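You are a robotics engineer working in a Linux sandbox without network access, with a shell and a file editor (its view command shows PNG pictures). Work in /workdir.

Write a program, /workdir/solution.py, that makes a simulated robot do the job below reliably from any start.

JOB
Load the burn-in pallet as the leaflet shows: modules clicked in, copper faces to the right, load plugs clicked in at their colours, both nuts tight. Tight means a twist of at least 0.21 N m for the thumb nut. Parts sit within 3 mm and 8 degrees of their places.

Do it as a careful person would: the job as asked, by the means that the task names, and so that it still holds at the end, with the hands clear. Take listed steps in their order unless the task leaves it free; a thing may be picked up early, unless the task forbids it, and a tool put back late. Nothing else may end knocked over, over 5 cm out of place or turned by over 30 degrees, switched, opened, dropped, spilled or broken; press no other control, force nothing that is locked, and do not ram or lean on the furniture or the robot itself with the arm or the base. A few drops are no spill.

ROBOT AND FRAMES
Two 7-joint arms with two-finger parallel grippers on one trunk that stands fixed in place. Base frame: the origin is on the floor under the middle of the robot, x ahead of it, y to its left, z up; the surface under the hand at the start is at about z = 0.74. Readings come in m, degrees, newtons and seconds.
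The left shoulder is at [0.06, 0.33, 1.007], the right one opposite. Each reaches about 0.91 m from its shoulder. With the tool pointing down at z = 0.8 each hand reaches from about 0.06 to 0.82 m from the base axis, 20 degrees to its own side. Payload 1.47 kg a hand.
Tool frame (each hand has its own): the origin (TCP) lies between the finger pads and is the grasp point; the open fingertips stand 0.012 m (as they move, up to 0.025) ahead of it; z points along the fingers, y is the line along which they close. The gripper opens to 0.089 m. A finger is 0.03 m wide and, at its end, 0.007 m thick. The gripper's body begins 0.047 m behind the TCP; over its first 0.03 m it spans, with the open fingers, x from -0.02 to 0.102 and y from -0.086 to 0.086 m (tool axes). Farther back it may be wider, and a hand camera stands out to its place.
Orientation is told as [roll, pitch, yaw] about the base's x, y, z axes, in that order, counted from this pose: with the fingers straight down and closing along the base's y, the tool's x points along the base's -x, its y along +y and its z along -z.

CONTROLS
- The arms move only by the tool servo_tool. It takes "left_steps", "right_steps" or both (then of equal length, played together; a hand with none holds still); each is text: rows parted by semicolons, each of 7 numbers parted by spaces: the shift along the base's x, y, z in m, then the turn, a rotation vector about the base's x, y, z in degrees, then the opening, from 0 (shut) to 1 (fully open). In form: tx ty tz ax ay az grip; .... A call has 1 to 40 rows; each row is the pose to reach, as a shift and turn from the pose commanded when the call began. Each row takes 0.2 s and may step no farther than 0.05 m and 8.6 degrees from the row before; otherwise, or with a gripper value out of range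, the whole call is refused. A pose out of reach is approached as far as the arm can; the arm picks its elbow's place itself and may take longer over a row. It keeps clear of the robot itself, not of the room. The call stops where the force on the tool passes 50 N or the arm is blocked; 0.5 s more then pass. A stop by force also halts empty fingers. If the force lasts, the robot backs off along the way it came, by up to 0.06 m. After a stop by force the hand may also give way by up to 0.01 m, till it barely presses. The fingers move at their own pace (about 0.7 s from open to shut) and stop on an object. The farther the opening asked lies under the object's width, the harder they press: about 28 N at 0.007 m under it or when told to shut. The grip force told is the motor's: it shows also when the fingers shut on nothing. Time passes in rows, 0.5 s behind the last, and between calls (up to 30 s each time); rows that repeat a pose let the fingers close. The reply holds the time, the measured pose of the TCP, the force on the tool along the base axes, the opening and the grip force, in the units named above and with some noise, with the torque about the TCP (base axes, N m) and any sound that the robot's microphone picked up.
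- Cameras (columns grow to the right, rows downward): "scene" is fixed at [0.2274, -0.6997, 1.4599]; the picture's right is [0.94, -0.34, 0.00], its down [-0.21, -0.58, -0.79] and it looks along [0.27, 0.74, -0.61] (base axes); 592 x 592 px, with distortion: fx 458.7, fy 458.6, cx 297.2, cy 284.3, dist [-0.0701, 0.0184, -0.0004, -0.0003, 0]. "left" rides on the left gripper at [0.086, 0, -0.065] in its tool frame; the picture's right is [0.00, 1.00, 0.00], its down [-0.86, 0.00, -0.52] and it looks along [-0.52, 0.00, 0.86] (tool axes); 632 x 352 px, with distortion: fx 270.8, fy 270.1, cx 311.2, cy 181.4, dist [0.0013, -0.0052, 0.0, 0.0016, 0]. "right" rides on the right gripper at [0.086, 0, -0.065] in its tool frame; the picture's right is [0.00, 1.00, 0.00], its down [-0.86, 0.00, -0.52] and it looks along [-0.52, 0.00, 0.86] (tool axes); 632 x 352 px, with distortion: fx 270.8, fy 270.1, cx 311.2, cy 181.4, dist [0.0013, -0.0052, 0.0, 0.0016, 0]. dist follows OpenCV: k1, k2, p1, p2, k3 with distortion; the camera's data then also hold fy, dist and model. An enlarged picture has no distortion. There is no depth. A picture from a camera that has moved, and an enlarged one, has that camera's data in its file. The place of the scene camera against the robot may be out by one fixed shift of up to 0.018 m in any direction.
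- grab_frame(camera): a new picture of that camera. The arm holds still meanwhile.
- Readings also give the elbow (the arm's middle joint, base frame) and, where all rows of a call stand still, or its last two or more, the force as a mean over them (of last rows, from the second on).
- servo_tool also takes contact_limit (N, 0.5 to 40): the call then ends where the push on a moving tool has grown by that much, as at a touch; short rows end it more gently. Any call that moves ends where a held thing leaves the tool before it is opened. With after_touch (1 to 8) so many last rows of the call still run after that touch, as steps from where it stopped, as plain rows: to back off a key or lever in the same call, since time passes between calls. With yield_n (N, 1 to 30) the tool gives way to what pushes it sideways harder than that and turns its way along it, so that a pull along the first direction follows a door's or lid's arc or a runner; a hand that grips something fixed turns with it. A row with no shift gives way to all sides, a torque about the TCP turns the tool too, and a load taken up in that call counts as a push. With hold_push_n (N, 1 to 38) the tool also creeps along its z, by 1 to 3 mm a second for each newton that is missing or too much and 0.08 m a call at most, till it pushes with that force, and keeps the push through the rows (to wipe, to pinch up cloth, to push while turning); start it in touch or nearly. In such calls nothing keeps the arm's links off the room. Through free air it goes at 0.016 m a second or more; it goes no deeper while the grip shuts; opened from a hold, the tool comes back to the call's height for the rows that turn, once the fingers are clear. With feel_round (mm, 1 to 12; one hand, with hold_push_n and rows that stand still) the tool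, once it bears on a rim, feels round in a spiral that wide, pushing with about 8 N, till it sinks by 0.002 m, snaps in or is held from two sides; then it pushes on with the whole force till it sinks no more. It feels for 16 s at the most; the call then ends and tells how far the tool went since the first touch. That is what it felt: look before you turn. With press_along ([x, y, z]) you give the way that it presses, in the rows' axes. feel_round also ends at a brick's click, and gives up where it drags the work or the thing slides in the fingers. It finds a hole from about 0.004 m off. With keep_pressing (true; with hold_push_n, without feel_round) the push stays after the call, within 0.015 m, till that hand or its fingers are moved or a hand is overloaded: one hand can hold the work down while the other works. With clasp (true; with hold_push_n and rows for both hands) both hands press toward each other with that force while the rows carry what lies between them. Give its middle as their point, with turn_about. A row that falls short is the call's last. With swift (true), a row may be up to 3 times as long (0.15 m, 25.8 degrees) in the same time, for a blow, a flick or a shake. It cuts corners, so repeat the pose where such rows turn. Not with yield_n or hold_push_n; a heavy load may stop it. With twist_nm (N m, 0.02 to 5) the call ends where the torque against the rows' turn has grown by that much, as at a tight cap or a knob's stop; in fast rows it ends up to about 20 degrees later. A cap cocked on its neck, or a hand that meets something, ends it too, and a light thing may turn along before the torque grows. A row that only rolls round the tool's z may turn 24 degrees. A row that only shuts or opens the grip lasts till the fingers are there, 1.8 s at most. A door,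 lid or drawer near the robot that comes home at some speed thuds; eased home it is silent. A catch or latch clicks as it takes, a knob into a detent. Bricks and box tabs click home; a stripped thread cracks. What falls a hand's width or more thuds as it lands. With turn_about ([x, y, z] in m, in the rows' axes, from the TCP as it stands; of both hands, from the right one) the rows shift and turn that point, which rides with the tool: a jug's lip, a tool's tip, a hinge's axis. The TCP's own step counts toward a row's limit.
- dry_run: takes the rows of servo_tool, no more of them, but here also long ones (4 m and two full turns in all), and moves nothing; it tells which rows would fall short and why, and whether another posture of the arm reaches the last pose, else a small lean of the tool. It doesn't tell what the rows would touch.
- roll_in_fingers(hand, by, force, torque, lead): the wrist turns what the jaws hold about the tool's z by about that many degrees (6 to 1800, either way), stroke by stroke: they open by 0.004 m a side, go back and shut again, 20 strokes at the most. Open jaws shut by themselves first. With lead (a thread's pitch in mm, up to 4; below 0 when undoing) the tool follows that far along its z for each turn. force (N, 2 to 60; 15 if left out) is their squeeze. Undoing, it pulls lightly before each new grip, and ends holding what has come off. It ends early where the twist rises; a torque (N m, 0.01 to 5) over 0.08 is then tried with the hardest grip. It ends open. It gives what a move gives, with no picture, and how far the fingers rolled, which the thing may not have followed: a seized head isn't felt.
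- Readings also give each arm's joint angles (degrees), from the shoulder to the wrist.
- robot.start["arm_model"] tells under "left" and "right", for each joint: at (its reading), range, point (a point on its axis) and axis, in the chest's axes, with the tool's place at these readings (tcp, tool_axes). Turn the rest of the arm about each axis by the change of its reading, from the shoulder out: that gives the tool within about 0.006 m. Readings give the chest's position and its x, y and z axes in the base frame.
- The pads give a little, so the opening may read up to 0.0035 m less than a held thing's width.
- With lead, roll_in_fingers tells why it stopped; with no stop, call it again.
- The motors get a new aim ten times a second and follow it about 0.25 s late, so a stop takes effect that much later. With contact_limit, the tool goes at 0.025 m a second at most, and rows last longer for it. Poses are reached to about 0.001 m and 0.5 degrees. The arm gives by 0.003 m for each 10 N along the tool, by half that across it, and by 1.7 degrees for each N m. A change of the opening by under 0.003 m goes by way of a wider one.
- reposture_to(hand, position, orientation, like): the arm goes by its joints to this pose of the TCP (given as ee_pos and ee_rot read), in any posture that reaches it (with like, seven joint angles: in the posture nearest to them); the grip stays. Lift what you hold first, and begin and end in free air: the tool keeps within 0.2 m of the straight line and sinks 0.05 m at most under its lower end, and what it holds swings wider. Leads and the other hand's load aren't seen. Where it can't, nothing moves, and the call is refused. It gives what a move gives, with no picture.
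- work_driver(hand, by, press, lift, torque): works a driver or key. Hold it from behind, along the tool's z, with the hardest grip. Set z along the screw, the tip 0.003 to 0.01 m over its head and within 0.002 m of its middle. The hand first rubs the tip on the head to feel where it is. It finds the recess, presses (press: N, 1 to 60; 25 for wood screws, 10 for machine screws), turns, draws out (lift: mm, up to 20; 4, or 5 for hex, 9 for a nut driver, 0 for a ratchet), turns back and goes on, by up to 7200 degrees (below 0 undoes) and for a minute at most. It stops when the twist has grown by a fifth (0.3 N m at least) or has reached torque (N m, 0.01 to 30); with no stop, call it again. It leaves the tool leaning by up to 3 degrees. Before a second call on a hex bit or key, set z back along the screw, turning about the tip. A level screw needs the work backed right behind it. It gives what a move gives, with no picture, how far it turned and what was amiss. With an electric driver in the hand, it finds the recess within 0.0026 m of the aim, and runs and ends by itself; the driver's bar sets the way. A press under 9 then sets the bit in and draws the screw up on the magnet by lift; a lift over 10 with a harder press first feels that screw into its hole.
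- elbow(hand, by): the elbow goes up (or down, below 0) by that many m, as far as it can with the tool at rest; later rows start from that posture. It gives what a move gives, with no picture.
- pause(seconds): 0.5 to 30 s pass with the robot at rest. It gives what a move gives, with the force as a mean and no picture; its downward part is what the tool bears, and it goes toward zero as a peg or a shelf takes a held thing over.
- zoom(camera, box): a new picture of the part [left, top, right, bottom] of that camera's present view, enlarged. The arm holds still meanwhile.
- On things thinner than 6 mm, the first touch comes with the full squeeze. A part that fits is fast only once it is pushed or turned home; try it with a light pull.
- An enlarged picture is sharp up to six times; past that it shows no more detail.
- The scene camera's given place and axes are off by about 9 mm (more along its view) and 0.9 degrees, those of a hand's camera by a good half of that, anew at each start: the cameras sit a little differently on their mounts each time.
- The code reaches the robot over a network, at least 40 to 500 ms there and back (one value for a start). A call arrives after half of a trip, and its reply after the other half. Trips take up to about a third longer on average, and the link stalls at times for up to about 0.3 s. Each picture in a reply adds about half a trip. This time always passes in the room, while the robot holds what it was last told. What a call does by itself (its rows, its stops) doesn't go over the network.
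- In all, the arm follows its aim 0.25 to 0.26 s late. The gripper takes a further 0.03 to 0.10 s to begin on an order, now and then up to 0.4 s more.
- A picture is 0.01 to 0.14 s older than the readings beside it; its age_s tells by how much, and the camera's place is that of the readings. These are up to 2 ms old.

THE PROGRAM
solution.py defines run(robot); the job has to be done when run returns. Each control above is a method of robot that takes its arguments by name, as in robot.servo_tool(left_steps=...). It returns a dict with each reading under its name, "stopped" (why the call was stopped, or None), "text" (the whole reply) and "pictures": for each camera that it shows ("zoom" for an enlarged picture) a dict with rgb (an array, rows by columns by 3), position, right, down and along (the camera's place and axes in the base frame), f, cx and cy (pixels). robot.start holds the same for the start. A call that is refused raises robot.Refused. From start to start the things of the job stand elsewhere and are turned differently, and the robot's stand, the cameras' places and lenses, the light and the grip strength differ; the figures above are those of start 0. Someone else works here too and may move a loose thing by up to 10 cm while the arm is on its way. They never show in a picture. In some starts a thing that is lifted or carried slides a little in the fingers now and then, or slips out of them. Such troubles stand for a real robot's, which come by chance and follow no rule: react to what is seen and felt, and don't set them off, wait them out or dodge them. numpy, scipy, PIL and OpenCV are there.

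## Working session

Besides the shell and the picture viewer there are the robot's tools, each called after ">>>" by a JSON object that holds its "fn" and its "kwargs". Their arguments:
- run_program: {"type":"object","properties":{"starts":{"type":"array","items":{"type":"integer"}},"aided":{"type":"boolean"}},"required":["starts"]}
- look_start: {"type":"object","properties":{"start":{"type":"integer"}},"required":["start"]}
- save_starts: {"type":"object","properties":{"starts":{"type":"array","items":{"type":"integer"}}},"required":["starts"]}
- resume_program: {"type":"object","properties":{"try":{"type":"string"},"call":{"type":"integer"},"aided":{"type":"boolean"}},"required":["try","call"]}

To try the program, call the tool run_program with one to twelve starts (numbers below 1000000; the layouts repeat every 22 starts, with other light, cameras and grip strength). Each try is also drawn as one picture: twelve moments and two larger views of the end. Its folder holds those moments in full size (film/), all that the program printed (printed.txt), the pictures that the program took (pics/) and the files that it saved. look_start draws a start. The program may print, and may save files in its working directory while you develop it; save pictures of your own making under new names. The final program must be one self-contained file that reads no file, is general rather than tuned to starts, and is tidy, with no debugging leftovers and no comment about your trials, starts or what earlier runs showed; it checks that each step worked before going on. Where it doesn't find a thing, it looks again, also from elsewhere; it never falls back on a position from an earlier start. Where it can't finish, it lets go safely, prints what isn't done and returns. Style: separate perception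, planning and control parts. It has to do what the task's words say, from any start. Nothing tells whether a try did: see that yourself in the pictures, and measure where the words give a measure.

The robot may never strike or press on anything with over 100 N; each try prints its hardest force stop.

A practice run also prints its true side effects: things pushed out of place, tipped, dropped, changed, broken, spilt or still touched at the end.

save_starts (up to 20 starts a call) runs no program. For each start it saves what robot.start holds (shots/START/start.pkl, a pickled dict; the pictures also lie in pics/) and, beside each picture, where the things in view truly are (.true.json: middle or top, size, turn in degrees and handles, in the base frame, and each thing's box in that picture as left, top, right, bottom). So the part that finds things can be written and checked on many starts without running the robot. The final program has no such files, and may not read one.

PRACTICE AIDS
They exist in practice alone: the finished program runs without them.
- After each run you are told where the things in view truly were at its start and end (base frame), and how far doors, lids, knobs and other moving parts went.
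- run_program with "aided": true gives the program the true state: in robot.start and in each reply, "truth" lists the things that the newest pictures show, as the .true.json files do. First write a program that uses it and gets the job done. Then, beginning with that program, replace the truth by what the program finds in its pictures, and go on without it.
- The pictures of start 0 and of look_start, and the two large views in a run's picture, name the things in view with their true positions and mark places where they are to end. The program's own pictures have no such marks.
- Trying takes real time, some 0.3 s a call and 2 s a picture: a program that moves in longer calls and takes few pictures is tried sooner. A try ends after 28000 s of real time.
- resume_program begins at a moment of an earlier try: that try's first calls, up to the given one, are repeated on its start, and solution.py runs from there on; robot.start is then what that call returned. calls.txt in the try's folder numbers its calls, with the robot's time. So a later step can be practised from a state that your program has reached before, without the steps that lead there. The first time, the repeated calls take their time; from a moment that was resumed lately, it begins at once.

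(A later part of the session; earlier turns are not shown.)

View /tmp/m.png

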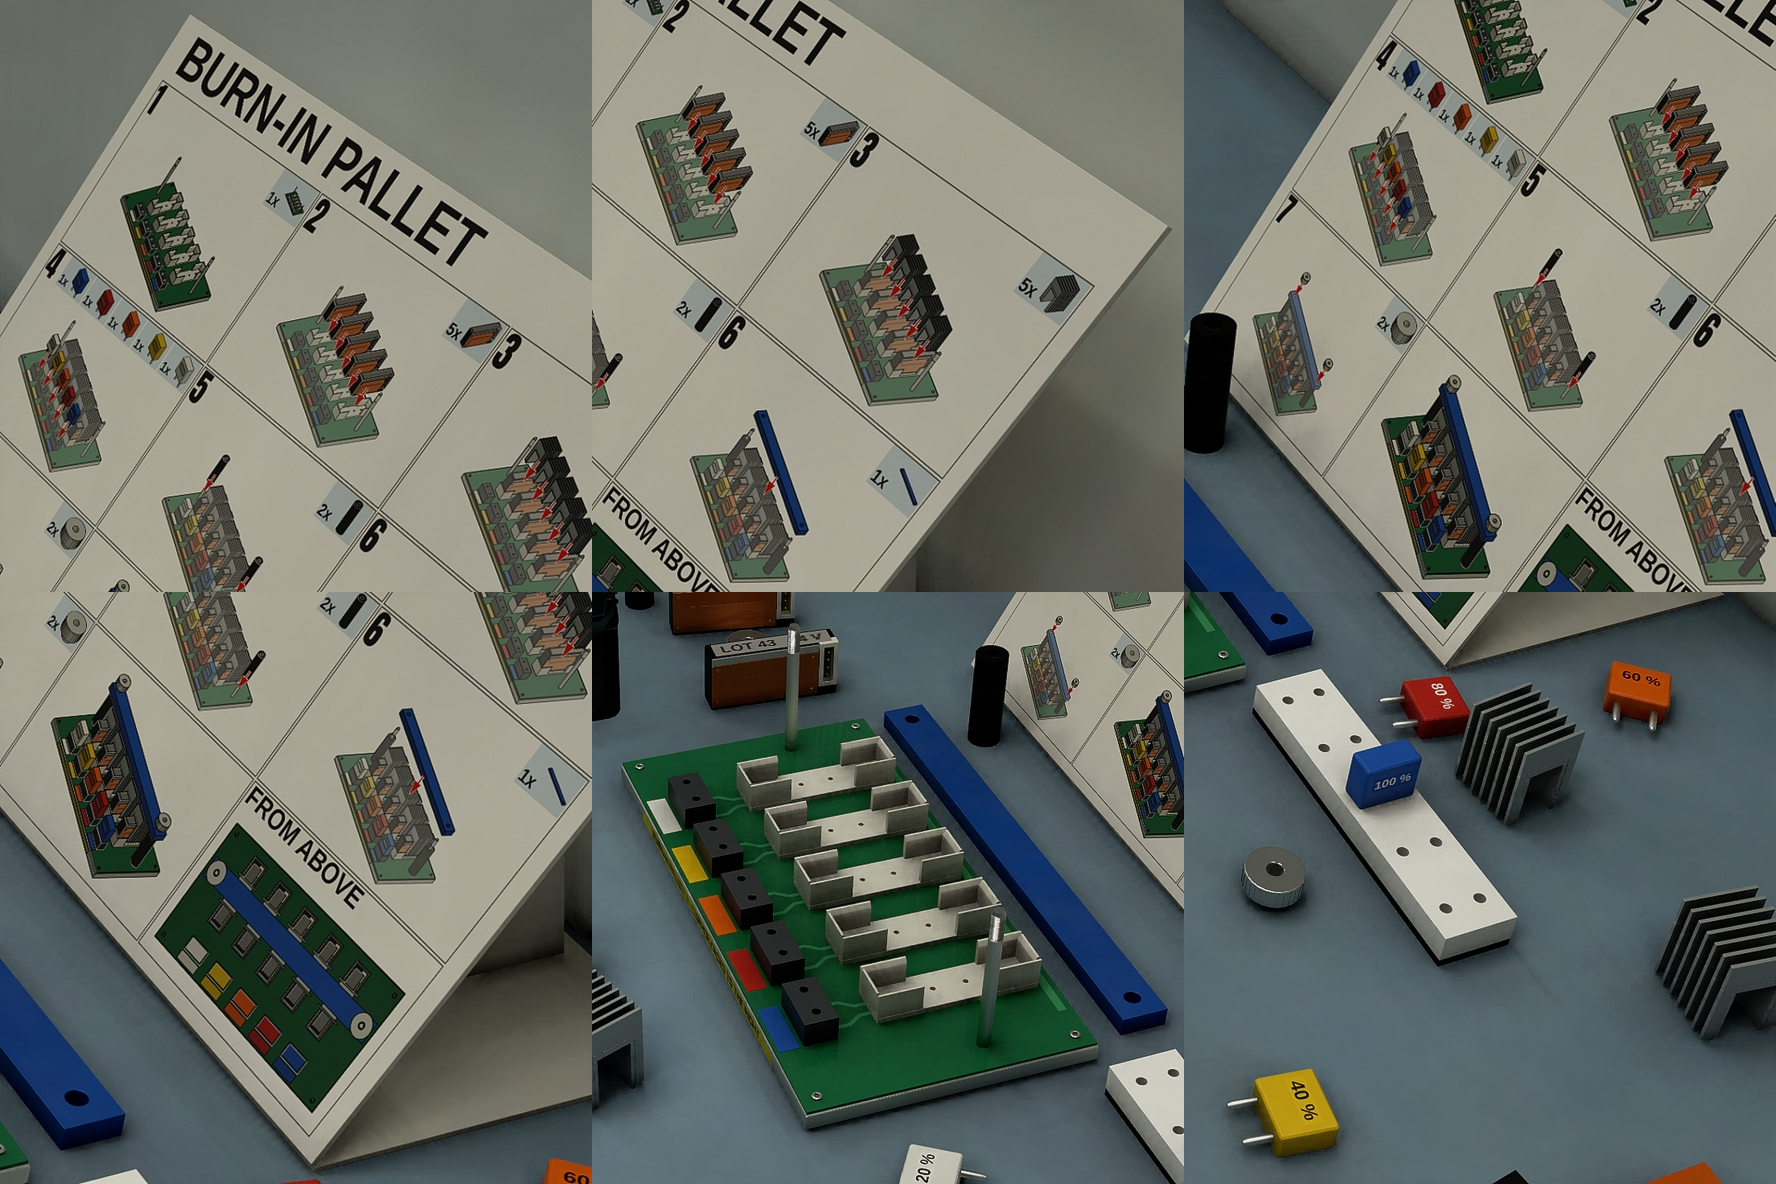

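View /workdir/runs/002_start0/film.png

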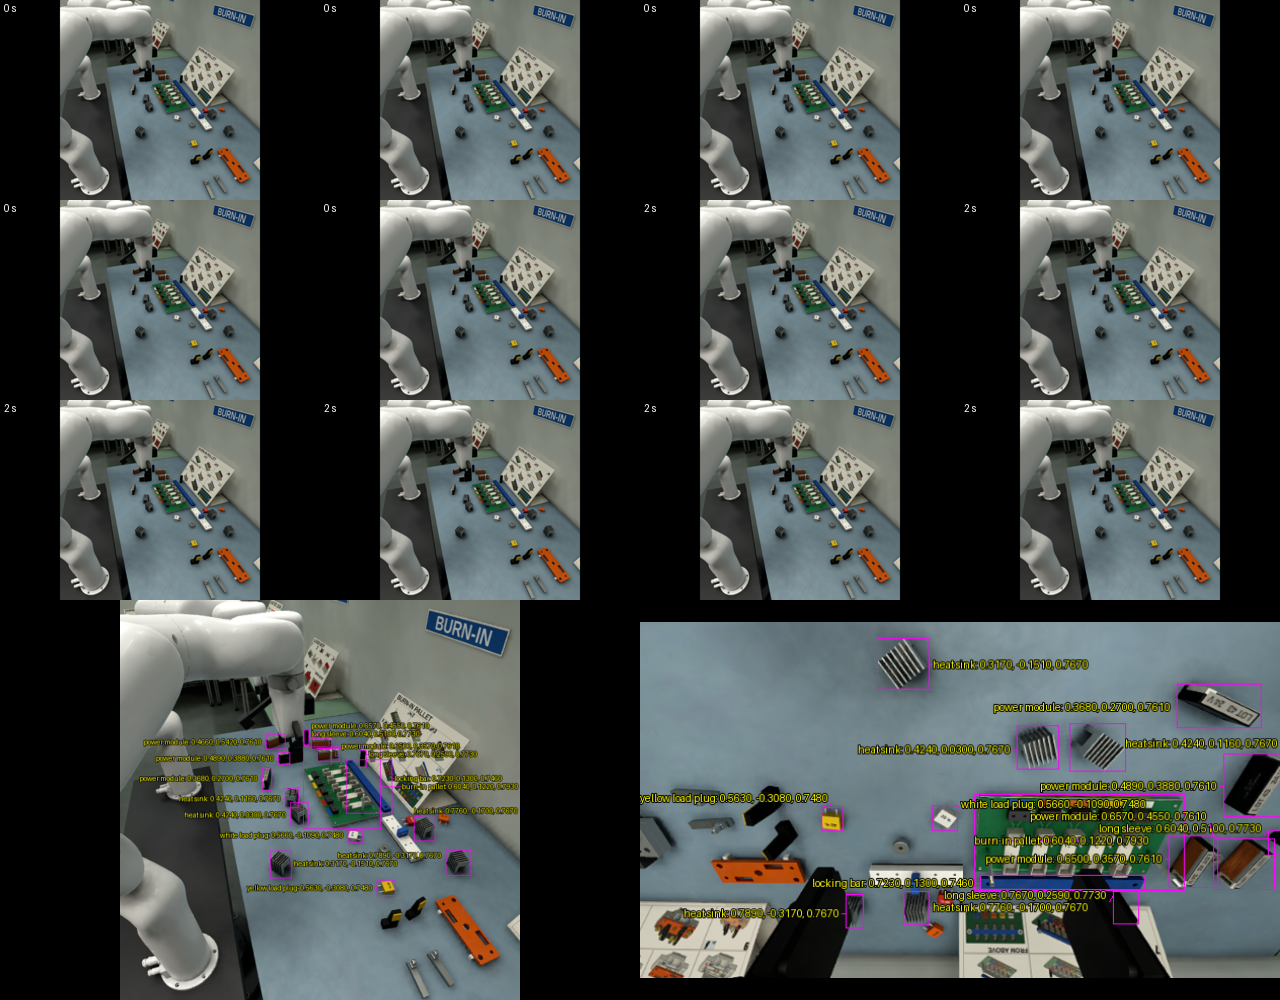

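```bash
cd /workdir && python3 -c "
import json,glob,pickle
for s in range(20):
    T={}
    for c in ['scene','left','right']:
        for t in json.load(open(f'shots/{s}/pics/000_{c}.true.json'))['things']:
            T[(t['name'],tuple(t['centre']))]=t
    st=pickle.load(open(f'shots/{s}/start.pkl','rb'))
    print('---',s,st['left_ee_pos'],st['left_ee_rot'],st['right_ee_pos'],st['right_ee_rot'],st['pictures']['scene']['position'], st['pictures']['left']['f'],st['pictures']['left']['rgb'].shape,st['pictures']['left']['dist'], st['chest position'])
    if s<4:
      for k in sorted(T): t=T[k]; print('  ',t['name'],t['centre'],t['size'],t['yaw'],t['tilt'],{a:b for a,b in t.items() if a not in ('name','centre','size','yaw','tilt','box')})
    else:
      print('   ', [(t['name'],t['centre'],t['yaw']) for t in T.values() if t['name'] in ('burn-in pallet','locking bar')], len(T))
"

```

```text
--- 0 [0.3955, 0.3317, 1.0622] [0.0, 0.0, 0.1] [0.3823, -0.0841, 1.0912] [0.0, 0.0, 0.0] [ 0.2274 -0.6997  1.4599] 270.8 (352, 632, 3) [ 0.0013 -0.0052  0.      0.0016  0.    ] [-0.0001, 0.0, 1.0069]
   burn-in pallet [0.604, 0.122, 0.793] [0.34, 0.17, 0.106] -91.0 0 {'foot_top_z': [0.74, 0.846]}
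   heat sink [0.317, -0.151, 0.767] [0.038, 0.041, 0.054] 35.0 0 {'foot_top_z': [0.74, 0.794]}
   heat sink [0.424, 0.03, 0.767] [0.038, 0.041, 0.054] -160.0 0 {'foot_top_z': [0.74, 0.794]}
   heat sink [0.424, 0.116, 0.767] [0.038, 0.041, 0.054] -30.0 0 {'foot_top_z': [0.74, 0.794]}
   heat sink [0.776, -0.17, 0.767] [0.038, 0.041, 0.054] -174.0 0 {'foot_top_z': [0.74, 0.794]}
   heat sink [0.789, -0.317, 0.767] [0.038, 0.041, 0.054] 173.0 0 {'foot_top_z': [0.74, 0.794]}
   locking bar [0.723, 0.13, 0.746] [0.33, 0.028, 0.012] -90.0 0 {'foot_top_z': [0.74, 0.752]}
   long sleeve [0.604, 0.51, 0.773] [0.022, 0.022, 0.066] -125.0 0 {'foot_top_z': [0.74, 0.806]}
   long sleeve [0.767, 0.259, 0.773] [0.022, 0.022, 0.066] 113.0 0 {'foot_top_z': [0.74, 0.806]}
   power module [0.368, 0.27, 0.761] [0.02, 0.09, 0.042] 160.0 0 {'foot_top_z': [0.74, 0.782]}
   power module [0.466, 0.542, 0.761] [0.02, 0.09, 0.042] -68.0 0 {'foot_top_z': [0.74, 0.782]}
   power module [0.489, 0.388, 0.761] [0.02, 0.09, 0.042] 87.0 0 {'foot_top_z': [0.74, 0.782]}
   power module [0.65, 0.357, 0.761] [0.02, 0.09, 0.042] -95.0 0 {'foot_top_z': [0.74, 0.782]}
   power module [0.657, 0.455, 0.761] [0.02, 0.09, 0.042] -101.0 0 {'foot_top_z': [0.74, 0.782]}
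   white load plug [0.566, -0.109, 0.748] [0.032, 0.016, 0.042] -125.0 90 {'foot_top_z': [0.74, 0.756]}
   yellow load plug [0.563, -0.308, 0.748] [0.032, 0.016, 0.042] 82.0 90 {'foot_top_z': [0.74, 0.756]}
--- 1 [0.37, 0.1283, 1.1068] [0.0, 0.0, 0.0] [0.4319, -0.1663, 1.066] [0.0, -0.1, 0.0] [-0.0506  0.8752  2.2838] 270.8 (352, 632, 3) [ 0.0013 -0.0052  0.      0.0016  0.    ] [-0.0001, 0.0, 1.0071]
   burn-in pallet [0.465, -0.021, 0.793] [0.34, 0.17, 0.106] 157.0 0 {'foot_top_z': [0.74, 0.846]}
   heat sink [0.359, -0.241, 0.767] [0.038, 0.041, 0.054] 156.0 0 {'foot_top_z': [0.74, 0.794]}
   heat sink [0.459, -0.503, 0.767] [0.038, 0.041, 0.054] -80.0 0 {'foot_top_z': [0.74, 0.794]}
   heat sink [0.541, -0.304, 0.767] [0.038, 0.041, 0.054] 142.0 0 {'foot_top_z': [0.74, 0.794]}
   heat sink [0.772, -0.387, 0.767] [0.038, 0.041, 0.054] -148.0 0 {'foot_top_z': [0.74, 0.794]}
   heat sink [0.79, -0.268, 0.767] [0.038, 0.041, 0.054] 145.0 0 {'foot_top_z': [0.74, 0.794]}
   locking bar [0.744, -0.017, 0.746] [0.33, 0.028, 0.012] -87.0 0 {'foot_top_z': [0.74, 0.752]}
   long sleeve [0.67, 0.374, 0.773] [0.022, 0.022, 0.066] 164.0 0 {'foot_top_z': [0.74, 0.806]}
   long sleeve [0.728, 0.434, 0.773] [0.022, 0.022, 0.066] 104.0 0 {'foot_top_z': [0.74, 0.806]}
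   power module [0.48, 0.179, 0.761] [0.02, 0.09, 0.042] -85.0 0 {'foot_top_z': [0.74, 0.782]}
   power module [0.54, 0.286, 0.761] [0.02, 0.09, 0.042] 95.0 0 {'foot_top_z': [0.74, 0.782]}
   power module [0.594, 0.177, 0.761] [0.02, 0.09, 0.042] 104.0 0 {'foot_top_z': [0.74, 0.782]}
   power module [0.668, 0.213, 0.761] [0.02, 0.09, 0.042] 4.0 0 {'foot_top_z': [0.74, 0.782]}
   power module [0.732, 0.326, 0.761] [0.02, 0.09, 0.042] 13.0 0 {'foot_top_z': [0.74, 0.782]}
   white load plug [0.676, -0.259, 0.768] [0.032, 0.016, 0.042] 7.0 0 {'foot_top_z': [0.747, 0.789]}
   yellow load plug [0.686, -0.334, 0.768] [0.032, 0.016, 0.042] 7.0 0 {'foot_top_z': [0.747, 0.789]}
--- 2 [0.4439, 0.1307, 1.035] [0.0, 0.0, 0.0] [0.4181, -0.1983, 1.0506] [0.0, -0.1, 0.0] [ 0.1137 -1.045   1.5636] 270.8 (352, 632, 3) [ 0.0013 -0.0052  0.      0.0016  0.    ] [0.0001, -0.0003, 1.0071]
   burn-in pallet [0.589, -0.024, 0.793] [0.34, 0.17, 0.106] -89.0 0 {'foot_top_z': [0.74, 0.846]}
   heat sink [0.429, -0.109, 0.767] [0.038, 0.041, 0.054] 176.0 0 {'foot_top_z': [0.74, 0.794]}
   heat sink [0.52, -0.276, 0.767] [0.038, 0.041, 0.054] 24.0 0 {'foot_top_z': [0.74, 0.794]}
   heat sink [0.613, -0.253, 0.767] [0.038, 0.041, 0.054] 174.0 0 {'foot_top_z': [0.74, 0.794]}
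   heat sink [0.669, -0.492, 0.767] [0.038, 0.041, 0.054] -4.0 0 {'foot_top_z': [0.74, 0.794]}
   heat sink [0.871, -0.326, 0.767] [0.038, 0.041, 0.054] 126.0 0 {'foot_top_z': [0.74, 0.794]}
   locking bar [0.758, -0.012, 0.746] [0.33, 0.028, 0.012] -92.0 0 {'foot_top_z': [0.74, 0.752]}
   long sleeve [0.313, 0.211, 0.773] [0.022, 0.022, 0.066] 75.0 0 {'foot_top_z': [0.74, 0.806]}
   long sleeve [0.566, 0.228, 0.773] [0.022, 0.022, 0.066] -12.0 0 {'foot_top_z': [0.74, 0.806]}
   power module [0.408, 0.163, 0.761] [0.02, 0.09, 0.042] -107.0 0 {'foot_top_z': [0.74, 0.782]}
   power module [0.43, 0.107, 0.761] [0.02, 0.09, 0.042] 82.0 0 {'foot_top_z': [0.74, 0.782]}
   power module [0.518, 0.313, 0.761] [0.02, 0.09, 0.042] -155.0 0 {'foot_top_z': [0.74, 0.782]}
   power module [0.653, 0.303, 0.761] [0.02, 0.09, 0.042] -65.0 0 {'foot_top_z': [0.74, 0.782]}
   power module [0.729, 0.212, 0.761] [0.02, 0.09, 0.042] 91.0 0 {'foot_top_z': [0.74, 0.782]}
   white load plug [0.834, -0.249, 0.748] [0.032, 0.016, 0.042] -137.0 90 {'foot_top_z': [0.74, 0.756]}
   yellow load plug [0.78, -0.357, 0.748] [0.032, 0.016, 0.042] 85.0 90 {'foot_top_z': [0.74, 0.756]}
--- 3 [0.3567, 0.2948, 1.0919] [0.0, 0.0, 0.0] [0.3817, -0.0882, 1.1102] [0.0, 0.0, 0.0] [0.294  0.8356 1.5594] 270.8 (352, 632, 3) [ 0.0013 -0.0052  0.      0.0016  0.    ] [0.0, 0.0, 1.007]
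   burn-in pallet [0.6, 0.125, 0.793] [0.34, 0.17, 0.106] -93.0 0 {'foot_top_z': [0.74, 0.846]}
   heat sink [0.34, -0.037, 0.767] [0.038, 0.041, 0.054] -130.0 0 {'foot_top_z': [0.74, 0.794]}
   heat sink [0.365, -0.146, 0.767] [0.038, 0.041, 0.054] -64.0 0 {'foot_top_z': [0.74, 0.794]}
   heat sink [0.417, 0.184, 0.767] [0.038, 0.041, 0.054] -89.0 0 {'foot_top_z': [0.74, 0.794]}
   heat sink [0.532, -0.185, 0.767] [0.038, 0.041, 0.054] -100.0 0 {'foot_top_z': [0.74, 0.794]}
   heat sink [0.689, -0.352, 0.767] [0.038, 0.041, 0.054] 158.0 0 {'foot_top_z': [0.74, 0.794]}
   locking bar [0.755, 0.124, 0.746] [0.33, 0.028, 0.012] -88.0 0 {'foot_top_z': [0.74, 0.752]}
   long sleeve [0.346, 0.431, 0.773] [0.022, 0.022, 0.066] -61.0 0 {'foot_top_z': [0.74, 0.806]}
   long sleeve [0.611, 0.551, 0.773] [0.022, 0.022, 0.066] -43.0 0 {'foot_top_z': [0.74, 0.806]}
   power module [0.365, 0.318, 0.761] [0.02, 0.09, 0.042] 69.0 0 {'foot_top_z': [0.74, 0.782]}
   power module [0.427, 0.4, 0.761] [0.02, 0.09, 0.042] 98.0 0 {'foot_top_z': [0.74, 0.782]}
   power module [0.551, 0.358, 0.761] [0.02, 0.09, 0.042] -73.0 0 {'foot_top_z': [0.74, 0.782]}
   power module [0.664, 0.423, 0.761] [0.02, 0.09, 0.042] 88.0 0 {'foot_top_z': [0.74, 0.782]}
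   power module [0.669, 0.374, 0.761] [0.02, 0.09, 0.042] -92.0 0 {'foot_top_z': [0.74, 0.782]}
   white load plug [0.505, -0.09, 0.748] [0.032, 0.016, 0.042] -160.0 90 {'foot_top_z': [0.74, 0.756]}
   yellow load plug [0.617, -0.174, 0.748] [0.032, 0.016, 0.042] -110.0 90 {'foot_top_z': [0.74, 0.756]}
--- 4 [0.3718, 0.2757, 1.1156] [0.0, 0.0, 0.0] [0.3844, -0.0749, 1.0791] [0.0, 0.0, 0.0] [ 0.0043 -0.8928  1.5363] 270.8 (352, 632, 3) [ 0.0013 -0.0052  0.      0.0016  0.    ] [0.0, -0.0, 1.0071]
    [('burn-in pallet', [0.585, 0.105, 0.793], -91.0), ('locking bar', [0.756, 0.033, 0.746], -88.0)] 16
--- 5 [0.3638, 0.1447, 1.1208] [0.0, 0.0, 0.0] [0.412, -0.2111, 1.0689] [0.0, 0.0, 0.0] [0.3746 0.7064 1.4298] 270.8 (352, 632, 3) [ 0.0013 -0.0052  0.      0.0016  0.    ] [0.0, 0.0, 1.0071]
    [('burn-in pallet', [0.596, -0.015, 0.793], -91.0), ('locking bar', [0.739, -0.015, 0.746], -83.0)] 16
--- 6 [0.4308, 0.1697, 1.0754] [0.0, 0.0, 0.0] [0.4269, -0.179, 1.0617] [0.0, -0.1, 0.0] [ 0.2772 -0.1703  1.8374] 270.8 (352, 632, 3) [ 0.0013 -0.0052  0.      0.0016  0.    ] [-0.0, -0.0, 1.007]
    [('burn-in pallet', [0.583, -0.02, 0.793], -90.0), ('locking bar', [0.734, 0.003, 0.746], -92.0)] 16
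--- 7 [0.4084, 0.2181, 1.0505] [0.0, -0.1, 0.1] [0.3762, -0.1085, 1.0772] [0.0, 0.0, 0.0] [ 0.2222 -0.7224  1.4366] 270.8 (352, 632, 3) [ 0.0013 -0.0052  0.      0.0016  0.    ] [-0.0002, -0.0001, 1.0069]
    [('burn-in pallet', [0.515, 0.016, 0.793], 6.0), ('locking bar', [0.753, -0.028, 0.746], -86.0)] 16
--- 8 [0.36, 0.1544, 1.1053] [0.0, 0.0, 0.0] [0.4324, -0.1651, 1.0673] [0.0, -0.1, 0.0] [0.2998 0.5108 1.6988] 270.8 (352, 632, 3) [ 0.0013 -0.0052  0.      0.0016  0.    ] [0.0001, -0.0, 1.007]
    [('burn-in pallet', [0.6, -0.03, 0.793], -92.0), ('locking bar', [0.729, 0.003, 0.746], -91.0)] 16
--- 9 [0.4415, 0.2916, 1.0346] [0.0, 0.0, 0.0] [0.4372, -0.1521, 1.029] [0.0, 0.0, 0.0] [-0.0156  0.7062  1.8651] 270.8 (352, 632, 3) [ 0.0013 -0.0052  0.      0.0016  0.    ] [-0.0001, -0.0001, 1.0072]
    [('burn-in pallet', [0.577, 0.081, 0.793], -90.0), ('locking bar', [0.739, 0.097, 0.746], -94.0)] 16
--- 10 [0.4278, 0.1762, 1.0726] [0.0, 0.0, 0.0] [0.3451, -0.6114, 1.1108] [0.0, 0.0, 0.0] [0.3141 0.2452 1.8862] 270.8 (352, 632, 3) [ 0.0013 -0.0052  0.      0.0016  0.    ] [0.0001, 0.0, 1.0069]
    [('burn-in pallet', [0.534, -0.027, 0.793], -84.0), ('locking bar', [0.736, -0.02, 0.746], -93.0)] 16
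--- 11 [0.3961, 0.3679, 1.0414] [0.0, 0.0, 0.1] [0.3812, -0.0892, 1.1054] [0.0, 0.0, 0.0] [-0.0118  0.7038  1.9831] 270.8 (352, 632, 3) [ 0.0013 -0.0052  0.      0.0016  0.    ] [-0.0, 0.0001, 1.007]
    [('burn-in pallet', [0.532, 0.132, 0.793], -66.0), ('locking bar', [0.742, 0.123, 0.746], -92.0)] 16
--- 12 [0.3996, 0.2336, 1.0581] [0.0, 0.0, 0.0] [0.4333, -0.1631, 1.0586] [0.0, -0.1, 0.0] [ 0.1894 -0.9161  1.8054] 270.8 (352, 632, 3) [ 0.0013 -0.0052  0.      0.0016  0.    ] [-0.0001, 0.0, 1.007]
    [('burn-in pallet', [0.583, 0.08, 0.793], -90.0), ('locking bar', [0.739, 0.092, 0.746], -96.0)] 16
--- 13 [0.3202, 0.6348, 1.0355] [0.0, 0.0, 0.0] [0.377, -0.106, 1.0998] [0.0, 0.0, 0.0] [ 0.1498 -0.7201  1.4844] 270.8 (352, 632, 3) [ 0.0013 -0.0052  0.      0.0016  0.    ] [-0.0001, -0.0001, 1.0069]
    [('burn-in pallet', [0.488, 0.067, 0.793], -8.0), ('locking bar', [0.764, 0.124, 0.746], -90.0)] 16
--- 14 [0.3704, 0.1265, 1.1039] [0.0, 0.0, 0.0] [0.36, -0.154, 1.1039] [0.0, 0.0, 0.0] [0.3839 0.7337 1.4442] 270.8 (352, 632, 3) [ 0.0013 -0.0052  0.      0.0016  0.    ] [0.0001, 0.0001, 1.0068]
    [('burn-in pallet', [0.542, -0.038, 0.793], -91.0), ('locking bar', [0.748, -0.016, 0.746], -91.0)] 16
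--- 15 [0.4155, 0.2043, 1.064] [0.0, 0.0, 0.1] [0.3766, -0.1072, 1.1258] [0.0, 0.0, 0.0] [0.2858 0.7638 1.43  ] 270.8 (352, 632, 3) [ 0.0013 -0.0052  0.      0.0016  0.    ] [0.0, 0.0001, 1.0071]
    [('burn-in pallet', [0.477, 0.071, 0.793], -94.0), ('locking bar', [0.743, 0.063, 0.746], -87.0)] 16
--- 16 [0.3922, 0.2455, 1.09] [0.0, 0.0, 0.0] [0.3854, -0.0696, 1.1125] [0.0, 0.0, 0.0] [ 0.3362 -0.5001  1.6422] 270.8 (352, 632, 3) [ 0.0013 -0.0052  0.      0.0016  0.    ] [0.0, 0.0, 1.007]
    [('burn-in pallet', [0.502, 0.102, 0.793], 148.0), ('locking bar', [0.745, 0.068, 0.746], -89.0)] 16
--- 17 [0.4188, 0.1969, 1.0378] [0.0, 0.0, 0.0] [0.4422, -0.1365, 1.0475] [0.0, 0.0, 0.0] [0.3789 0.7777 1.4322] 270.8 (352, 632, 3) [ 0.0013 -0.0052  0.      0.0016  0.    ] [0.0002, -0.0, 1.0071]
    [('burn-in pallet', [0.591, 0.1, 0.793], -89.0), ('locking bar', [0.74, 0.094, 0.746], -81.0)] 16
--- 18 [0.3622, 0.2878, 1.084] [0.0, 0.0, 0.0] [0.4622, -0.0237, 1.0888] [0.0, 0.0, 0.0] [0.2047 0.9093 1.4049] 270.8 (352, 632, 3) [ 0.0013 -0.0052  0.      0.0016  0.    ] [-0.0001, 0.0002, 1.0071]
    [('burn-in pallet', [0.565, 0.142, 0.793], -92.0), ('locking bar', [0.73, 0.184, 0.746], -99.0)] 16
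--- 19 [0.4297, 0.1716, 1.0305] [0.0, 0.0, 0.0] [0.4036, -0.226, 1.0818] [0.0, 0.0, 0.1] [ 0.3847 -0.6717  1.6238] 270.8 (352, 632, 3) [ 0.0013 -0.0052  0.      0.0016  0.    ] [-0.0, 0.0, 1.0071]
    [('burn-in pallet', [0.518, -0.012, 0.793], -91.0), ('locking bar', [0.793, -0.016, 0.746], -82.0)] 16
```

View /tmp/m1.png

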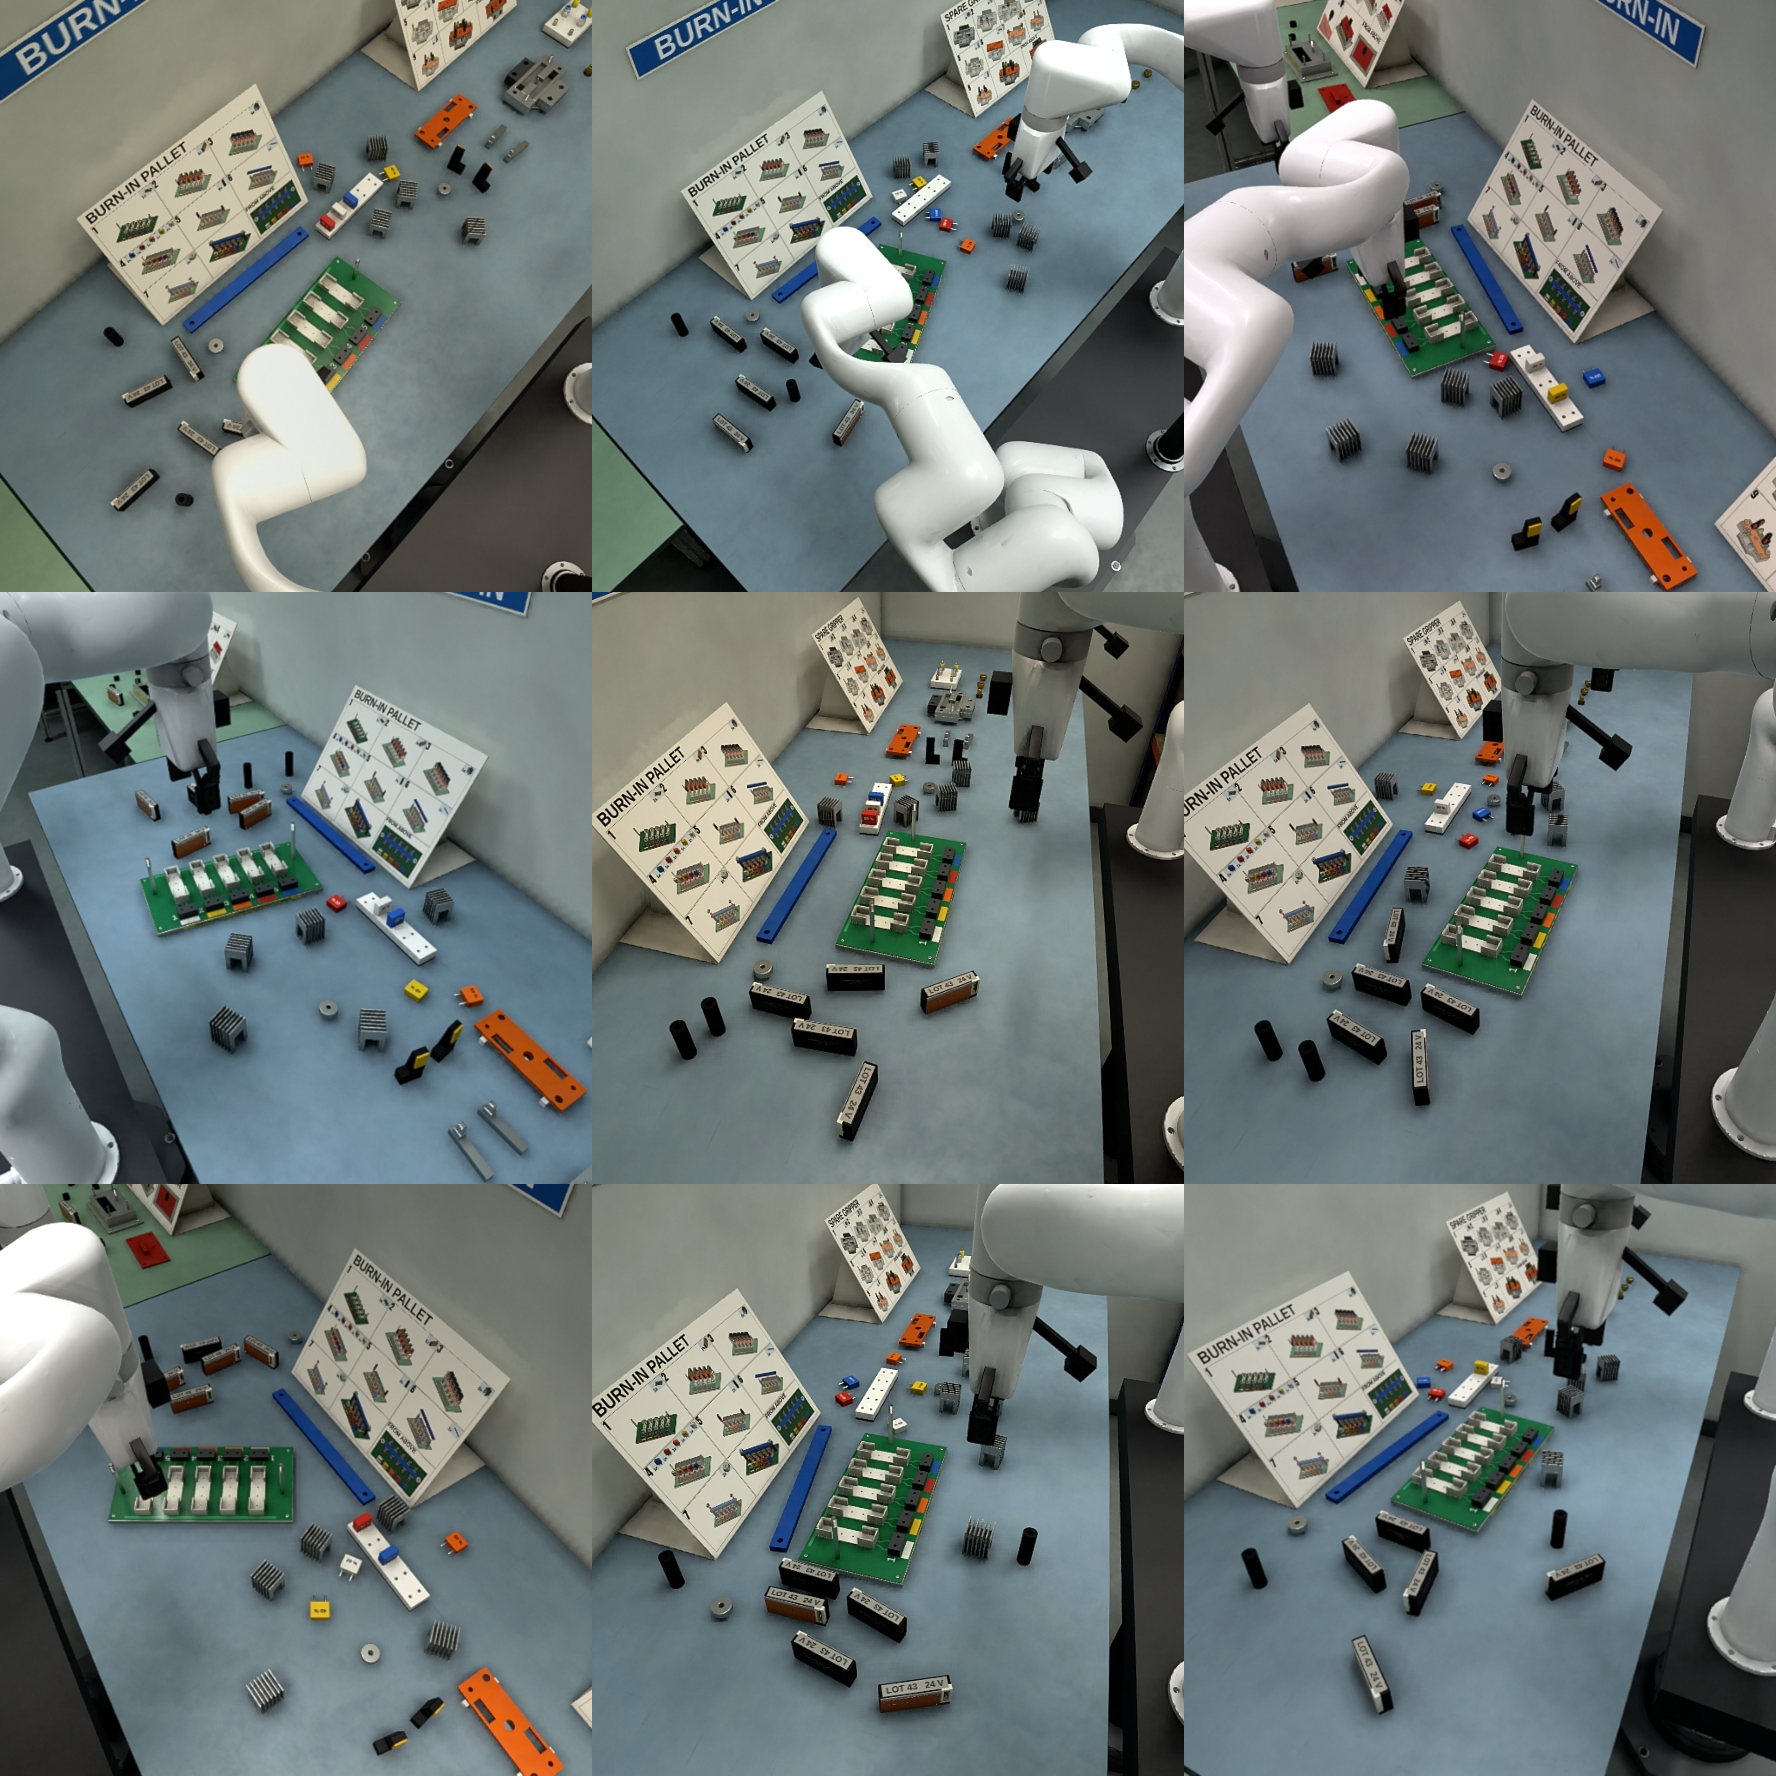

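```bash
cd /workdir && cat > solution.py <<'EOF'
import numpy as np, pickle, time, os, sys
def run(robot):
    print(os.getcwd(), sys.version, [a for a in dir(robot) if not a.startswith('_')])
    print(os.path.exists('/workdir/shots'))
    print(robot.start.keys())
    print(str(robot.start.get('truth'))[:600])
    t=time.time()
    r = robot.servo_tool(left_steps='0.03 0 0 0 0 0 1; 0.06 0 -0.03 0 0 0 1; 0.08 0 -0.06 0 0 0 1')
    print(time.time()-t, r['text'], list(r.keys()), list(r['pictures'].keys()))
    t=time.time()
    r = robot.servo_tool(left_steps=';'.join('0 0 0 0 0 %f 1'%(2*i) for i in range(40)))
    print(time.time()-t, r['text'], list(r['pictures'].keys()))
    t=time.time()
    r = robot.grab_frame(camera='left')
    print(time.time()-t, r['text'], list(r.keys()), {k:v for k,v in r['pictures']['left'].items() if k!='rgb'})
    t=time.time()
    r = robot.zoom(camera='left', box=[158,88,474,264])
    print(time.time()-t, r['text'], r['pictures']['zoom']['rgb'].shape, {k:v for k,v in r['pictures']['zoom'].items() if k!='rgb'})
    t=time.time()
    r = robot.zoom(camera='left', box=[200,50,400,250])
    print(time.time()-t, r['text'], r['pictures']['zoom']['rgb'].shape, {k:v for k,v in r['pictures']['zoom'].items() if k!='rgb'})
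    t=time.time()
    r = robot.zoom(camera='left', box=[0,0,632,352])
    print(time.time()-t, r['text'], r['pictures']['zoom']['rgb'].shape, {k:v for k,v in r['pictures']['zoom'].items() if k!='rgb'})
    t=time.time()
    r = robot.dry_run(right_steps='0.3 0 -0.2 0 0 0 1; 0.5 0 -0.3 0 0 0 1')
    print(time.time()-t, r)
    t=time.time()
    r = robot.reposture_to(hand='right', position=[0.5,-0.3,1.0], orientation=[0,20,30])
    print(time.time()-t, r['text'])
    t=time.time()
    r = robot.elbow(hand='right', by=-0.05)
    print(time.time()-t, r['text'])
    t=time.time()
    r = robot.pause(seconds=1)
    print(time.time()-t, r['text'], list(r.keys()))
EOF
```

```text
(no output)
```

>>> {"fn": "run_program", "kwargs": {"starts": [0], "aided": true}}

```text
start 0: the program ran to its end; ended at 20 s after 10 calls; force stops 0; side effects: none; picture: runs/003_start0/film.png
truly, at the start (base frame, m): burn-in pallet middle [0.604, 0.122, 0.793], turned -91.0 degrees; locking bar middle [0.723, 0.13, 0.746], turned -90.0 degrees; heat sink middle [0.424, 0.116, 0.767], turned -30.0 degrees; heat sink middle [0.424, 0.03, 0.767], turned -160.0 degrees; heat sink middle [0.317, -0.151, 0.767], turned 35.0 degrees; heat sink middle [0.789, -0.317, 0.767], turned 173.0 degrees; heat sink middle [0.776, -0.17, 0.767], turned -174.0 degrees; long sleeve middle [0.604, 0.51, 0.773], turned -125.0 degrees; long sleeve middle [0.767, 0.259, 0.773], turned 113.0 degrees; power module middle [0.368, 0.27, 0.761], turned 160.0 degrees; power module middle [0.489, 0.388, 0.761], turned 87.0 degrees; power module middle [0.466, 0.542, 0.761], turned -68.0 degrees; power module middle [0.65, 0.357, 0.761], turned -95.0 degrees; power module middle [0.657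, 0.455, 0.761], turned -101.0 degrees; white load plug middle [0.566, -0.109, 0.748], turned -125.0 degrees; yellow load plug middle [0.563, -0.308, 0.748], turned 82.0 degrees
truly, at the end (base frame, m): burn-in pallet middle [0.604, 0.122, 0.793], turned -91.0 degrees; locking bar middle [0.723, 0.13, 0.746], turned -90.0 degrees; heat sink middle [0.424, 0.116, 0.767], turned -30.0 degrees; heat sink middle [0.424, 0.03, 0.767], turned -160.0 degrees; heat sink middle [0.317, -0.151, 0.767], turned 35.0 degrees; heat sink middle [0.789, -0.317, 0.767], turned 173.0 degrees; heat sink middle [0.776, -0.17, 0.767], turned -174.0 degrees; long sleeve middle [0.604, 0.51, 0.773], turned -125.0 degrees; long sleeve middle [0.767, 0.259, 0.773], turned 113.0 degrees; power module middle [0.368, 0.27, 0.761], turned 160.0 degrees; power module middle [0.489, 0.388, 0.761], turned 87.0 degrees; power module middle [0.466, 0.542, 0.761], turned -68.0 degrees; power module middle [0.65, 0.357, 0.761], turned -95.0 degrees; power module middle [0.657, 0.455, 0.761], turned -101.0 degrees; white load plug middle [0.566, -0.109, 0.748], turned -125.0 degrees; yellow load plug middle [0.563, -0.308, 0.748], turned 82.0 degrees
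1]
left_ft_torque: [0.01, 0.02, 0.01]
left_gripper_width: 0.0888
left_grip_force: 0.1
left_joint angles: [54.7, -18.7, -49.0, 123.1, -14.8, 70.0, -89.9]
left_elbow: [0.056, 0.4039, 1.2952]
right_ee_pos: [0.5, -0.2995, 1.0003]
right_ee_rot: [0.0, 20.2, 30.0]
right_force: [0.3, 0.1, 0.4]
right_ft_torque: [-0.01, 0.0, 0.0]
right_gripper_width: 0.0888
right_grip_force: 0.1
right_joint angles: [74.5, 40.8, -89.3, 97.7, 25.7, 96.8, 130.0]
right_elbow: [0.1614, -0.1596, 1.2271]
chest position: [-0.0001, 0.0001, 1.0069]
chest axes: [[1.0, 0.0, 0.0], [0.0, 1.0, -0.0001], [0.0, 0.0001, 1.0]]
1.4762263298034668 time_s: 18.3
left_ee_pos: [0.4752, 0.3314, 1.0025]
left_ee_rot: [-0.1, 0.1, 77.8]
left_force: [0.3, -0.1, -0.3]
left_ft_torque: [0.0, 0.0, 0.0]
left_gripper_width: 0.0888
left_grip_force: 0.2
left_joint angles: [54.7, -18.7, -49.0, 123.1, -14.8, 70.0, -89.9]
left_elbow: [0.056, 0.4039, 1.2952]
right_ee_pos: [0.4998, -0.2996, 1.0002]
right_ee_rot: [0.0, 20.2, 30.0]
right_force: [-0.6, -0.1, -0.1]
right_ft_torque: [-0.05, 0.04, 0.03]
right_gripper_width: 0.0888
right_grip_force: 0.0
right_joint angles: [72.9, 55.4, -98.7, 96.4, 37.3, 104.0, 120.0]
right_elbow: [0.1759, -0.1166, 1.1812]
chest position: [-0.0001, 0.0001, 1.0069]
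chest axes: [[1.0, 0.0, 0.0], [0.0, 1.0, 0.0], [0.0, 0.0, 1.0]]
1.0995709896087646 time_s: 20.0
left_ee_pos: [0.4751, 0.3314, 1.0025]
left_ee_rot: [-0.1, 0.1, 77.8]
left_force: [0.1, 0.3, -0.3]
left_mean force: [0.11, 0.33, 0.0]
left_ft_torque: [0.01, 0.02, -0.01]
left_gripper_width: 0.0888
left_grip_force: 0.1
left_joint angles: [54.7, -18.7, -49.0, 123.1, -14.8, 70.0, -89.9]
left_elbow: [0.056, 0.4039, 1.2952]
right_ee_pos: [0.4997, -0.2996, 1.0001]
right_ee_rot: [0.1, 20.2, 30.0]
right_force: [-0.2, 0.2, -0.2]
right_mean force: [-0.02, -0.08, 0.01]
right_ft_torque: [-0.03, -0.02, 0.0]
right_gripper_width: 0.0888
right_grip_force: 0.0
right_joint angles: [72.9, 55.4, -98.6, 96.4, 37.2, 104.0, 120.1]
right_elbow: [0.1759, -0.1166, 1.1812]
chest position: [-0.0001, 0.0, 1.0069]
chest axes: [[1.0, 0.0, 0.0], [0.0, 1.0, 0.0], [0.0, 0.0, 1.0]] ['stopped', 'text', 'time_s', 'left_ee_pos', 'left_ee_rot', 'left_force', 'left_mean force', 'left_ft_torque', 'left_gripper_width', 'left_grip_force', 'left_joint angles', 'left_elbow', 'right_ee_pos', 'right_ee_rot', 'right_force', 'right_mean force', 'right_ft_torque', 'right_gripper_width', 'right_grip_force', 'right_joint angles', 'right_elbow', 'chest position', 'chest axes', 'truth', 'pictures']
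```

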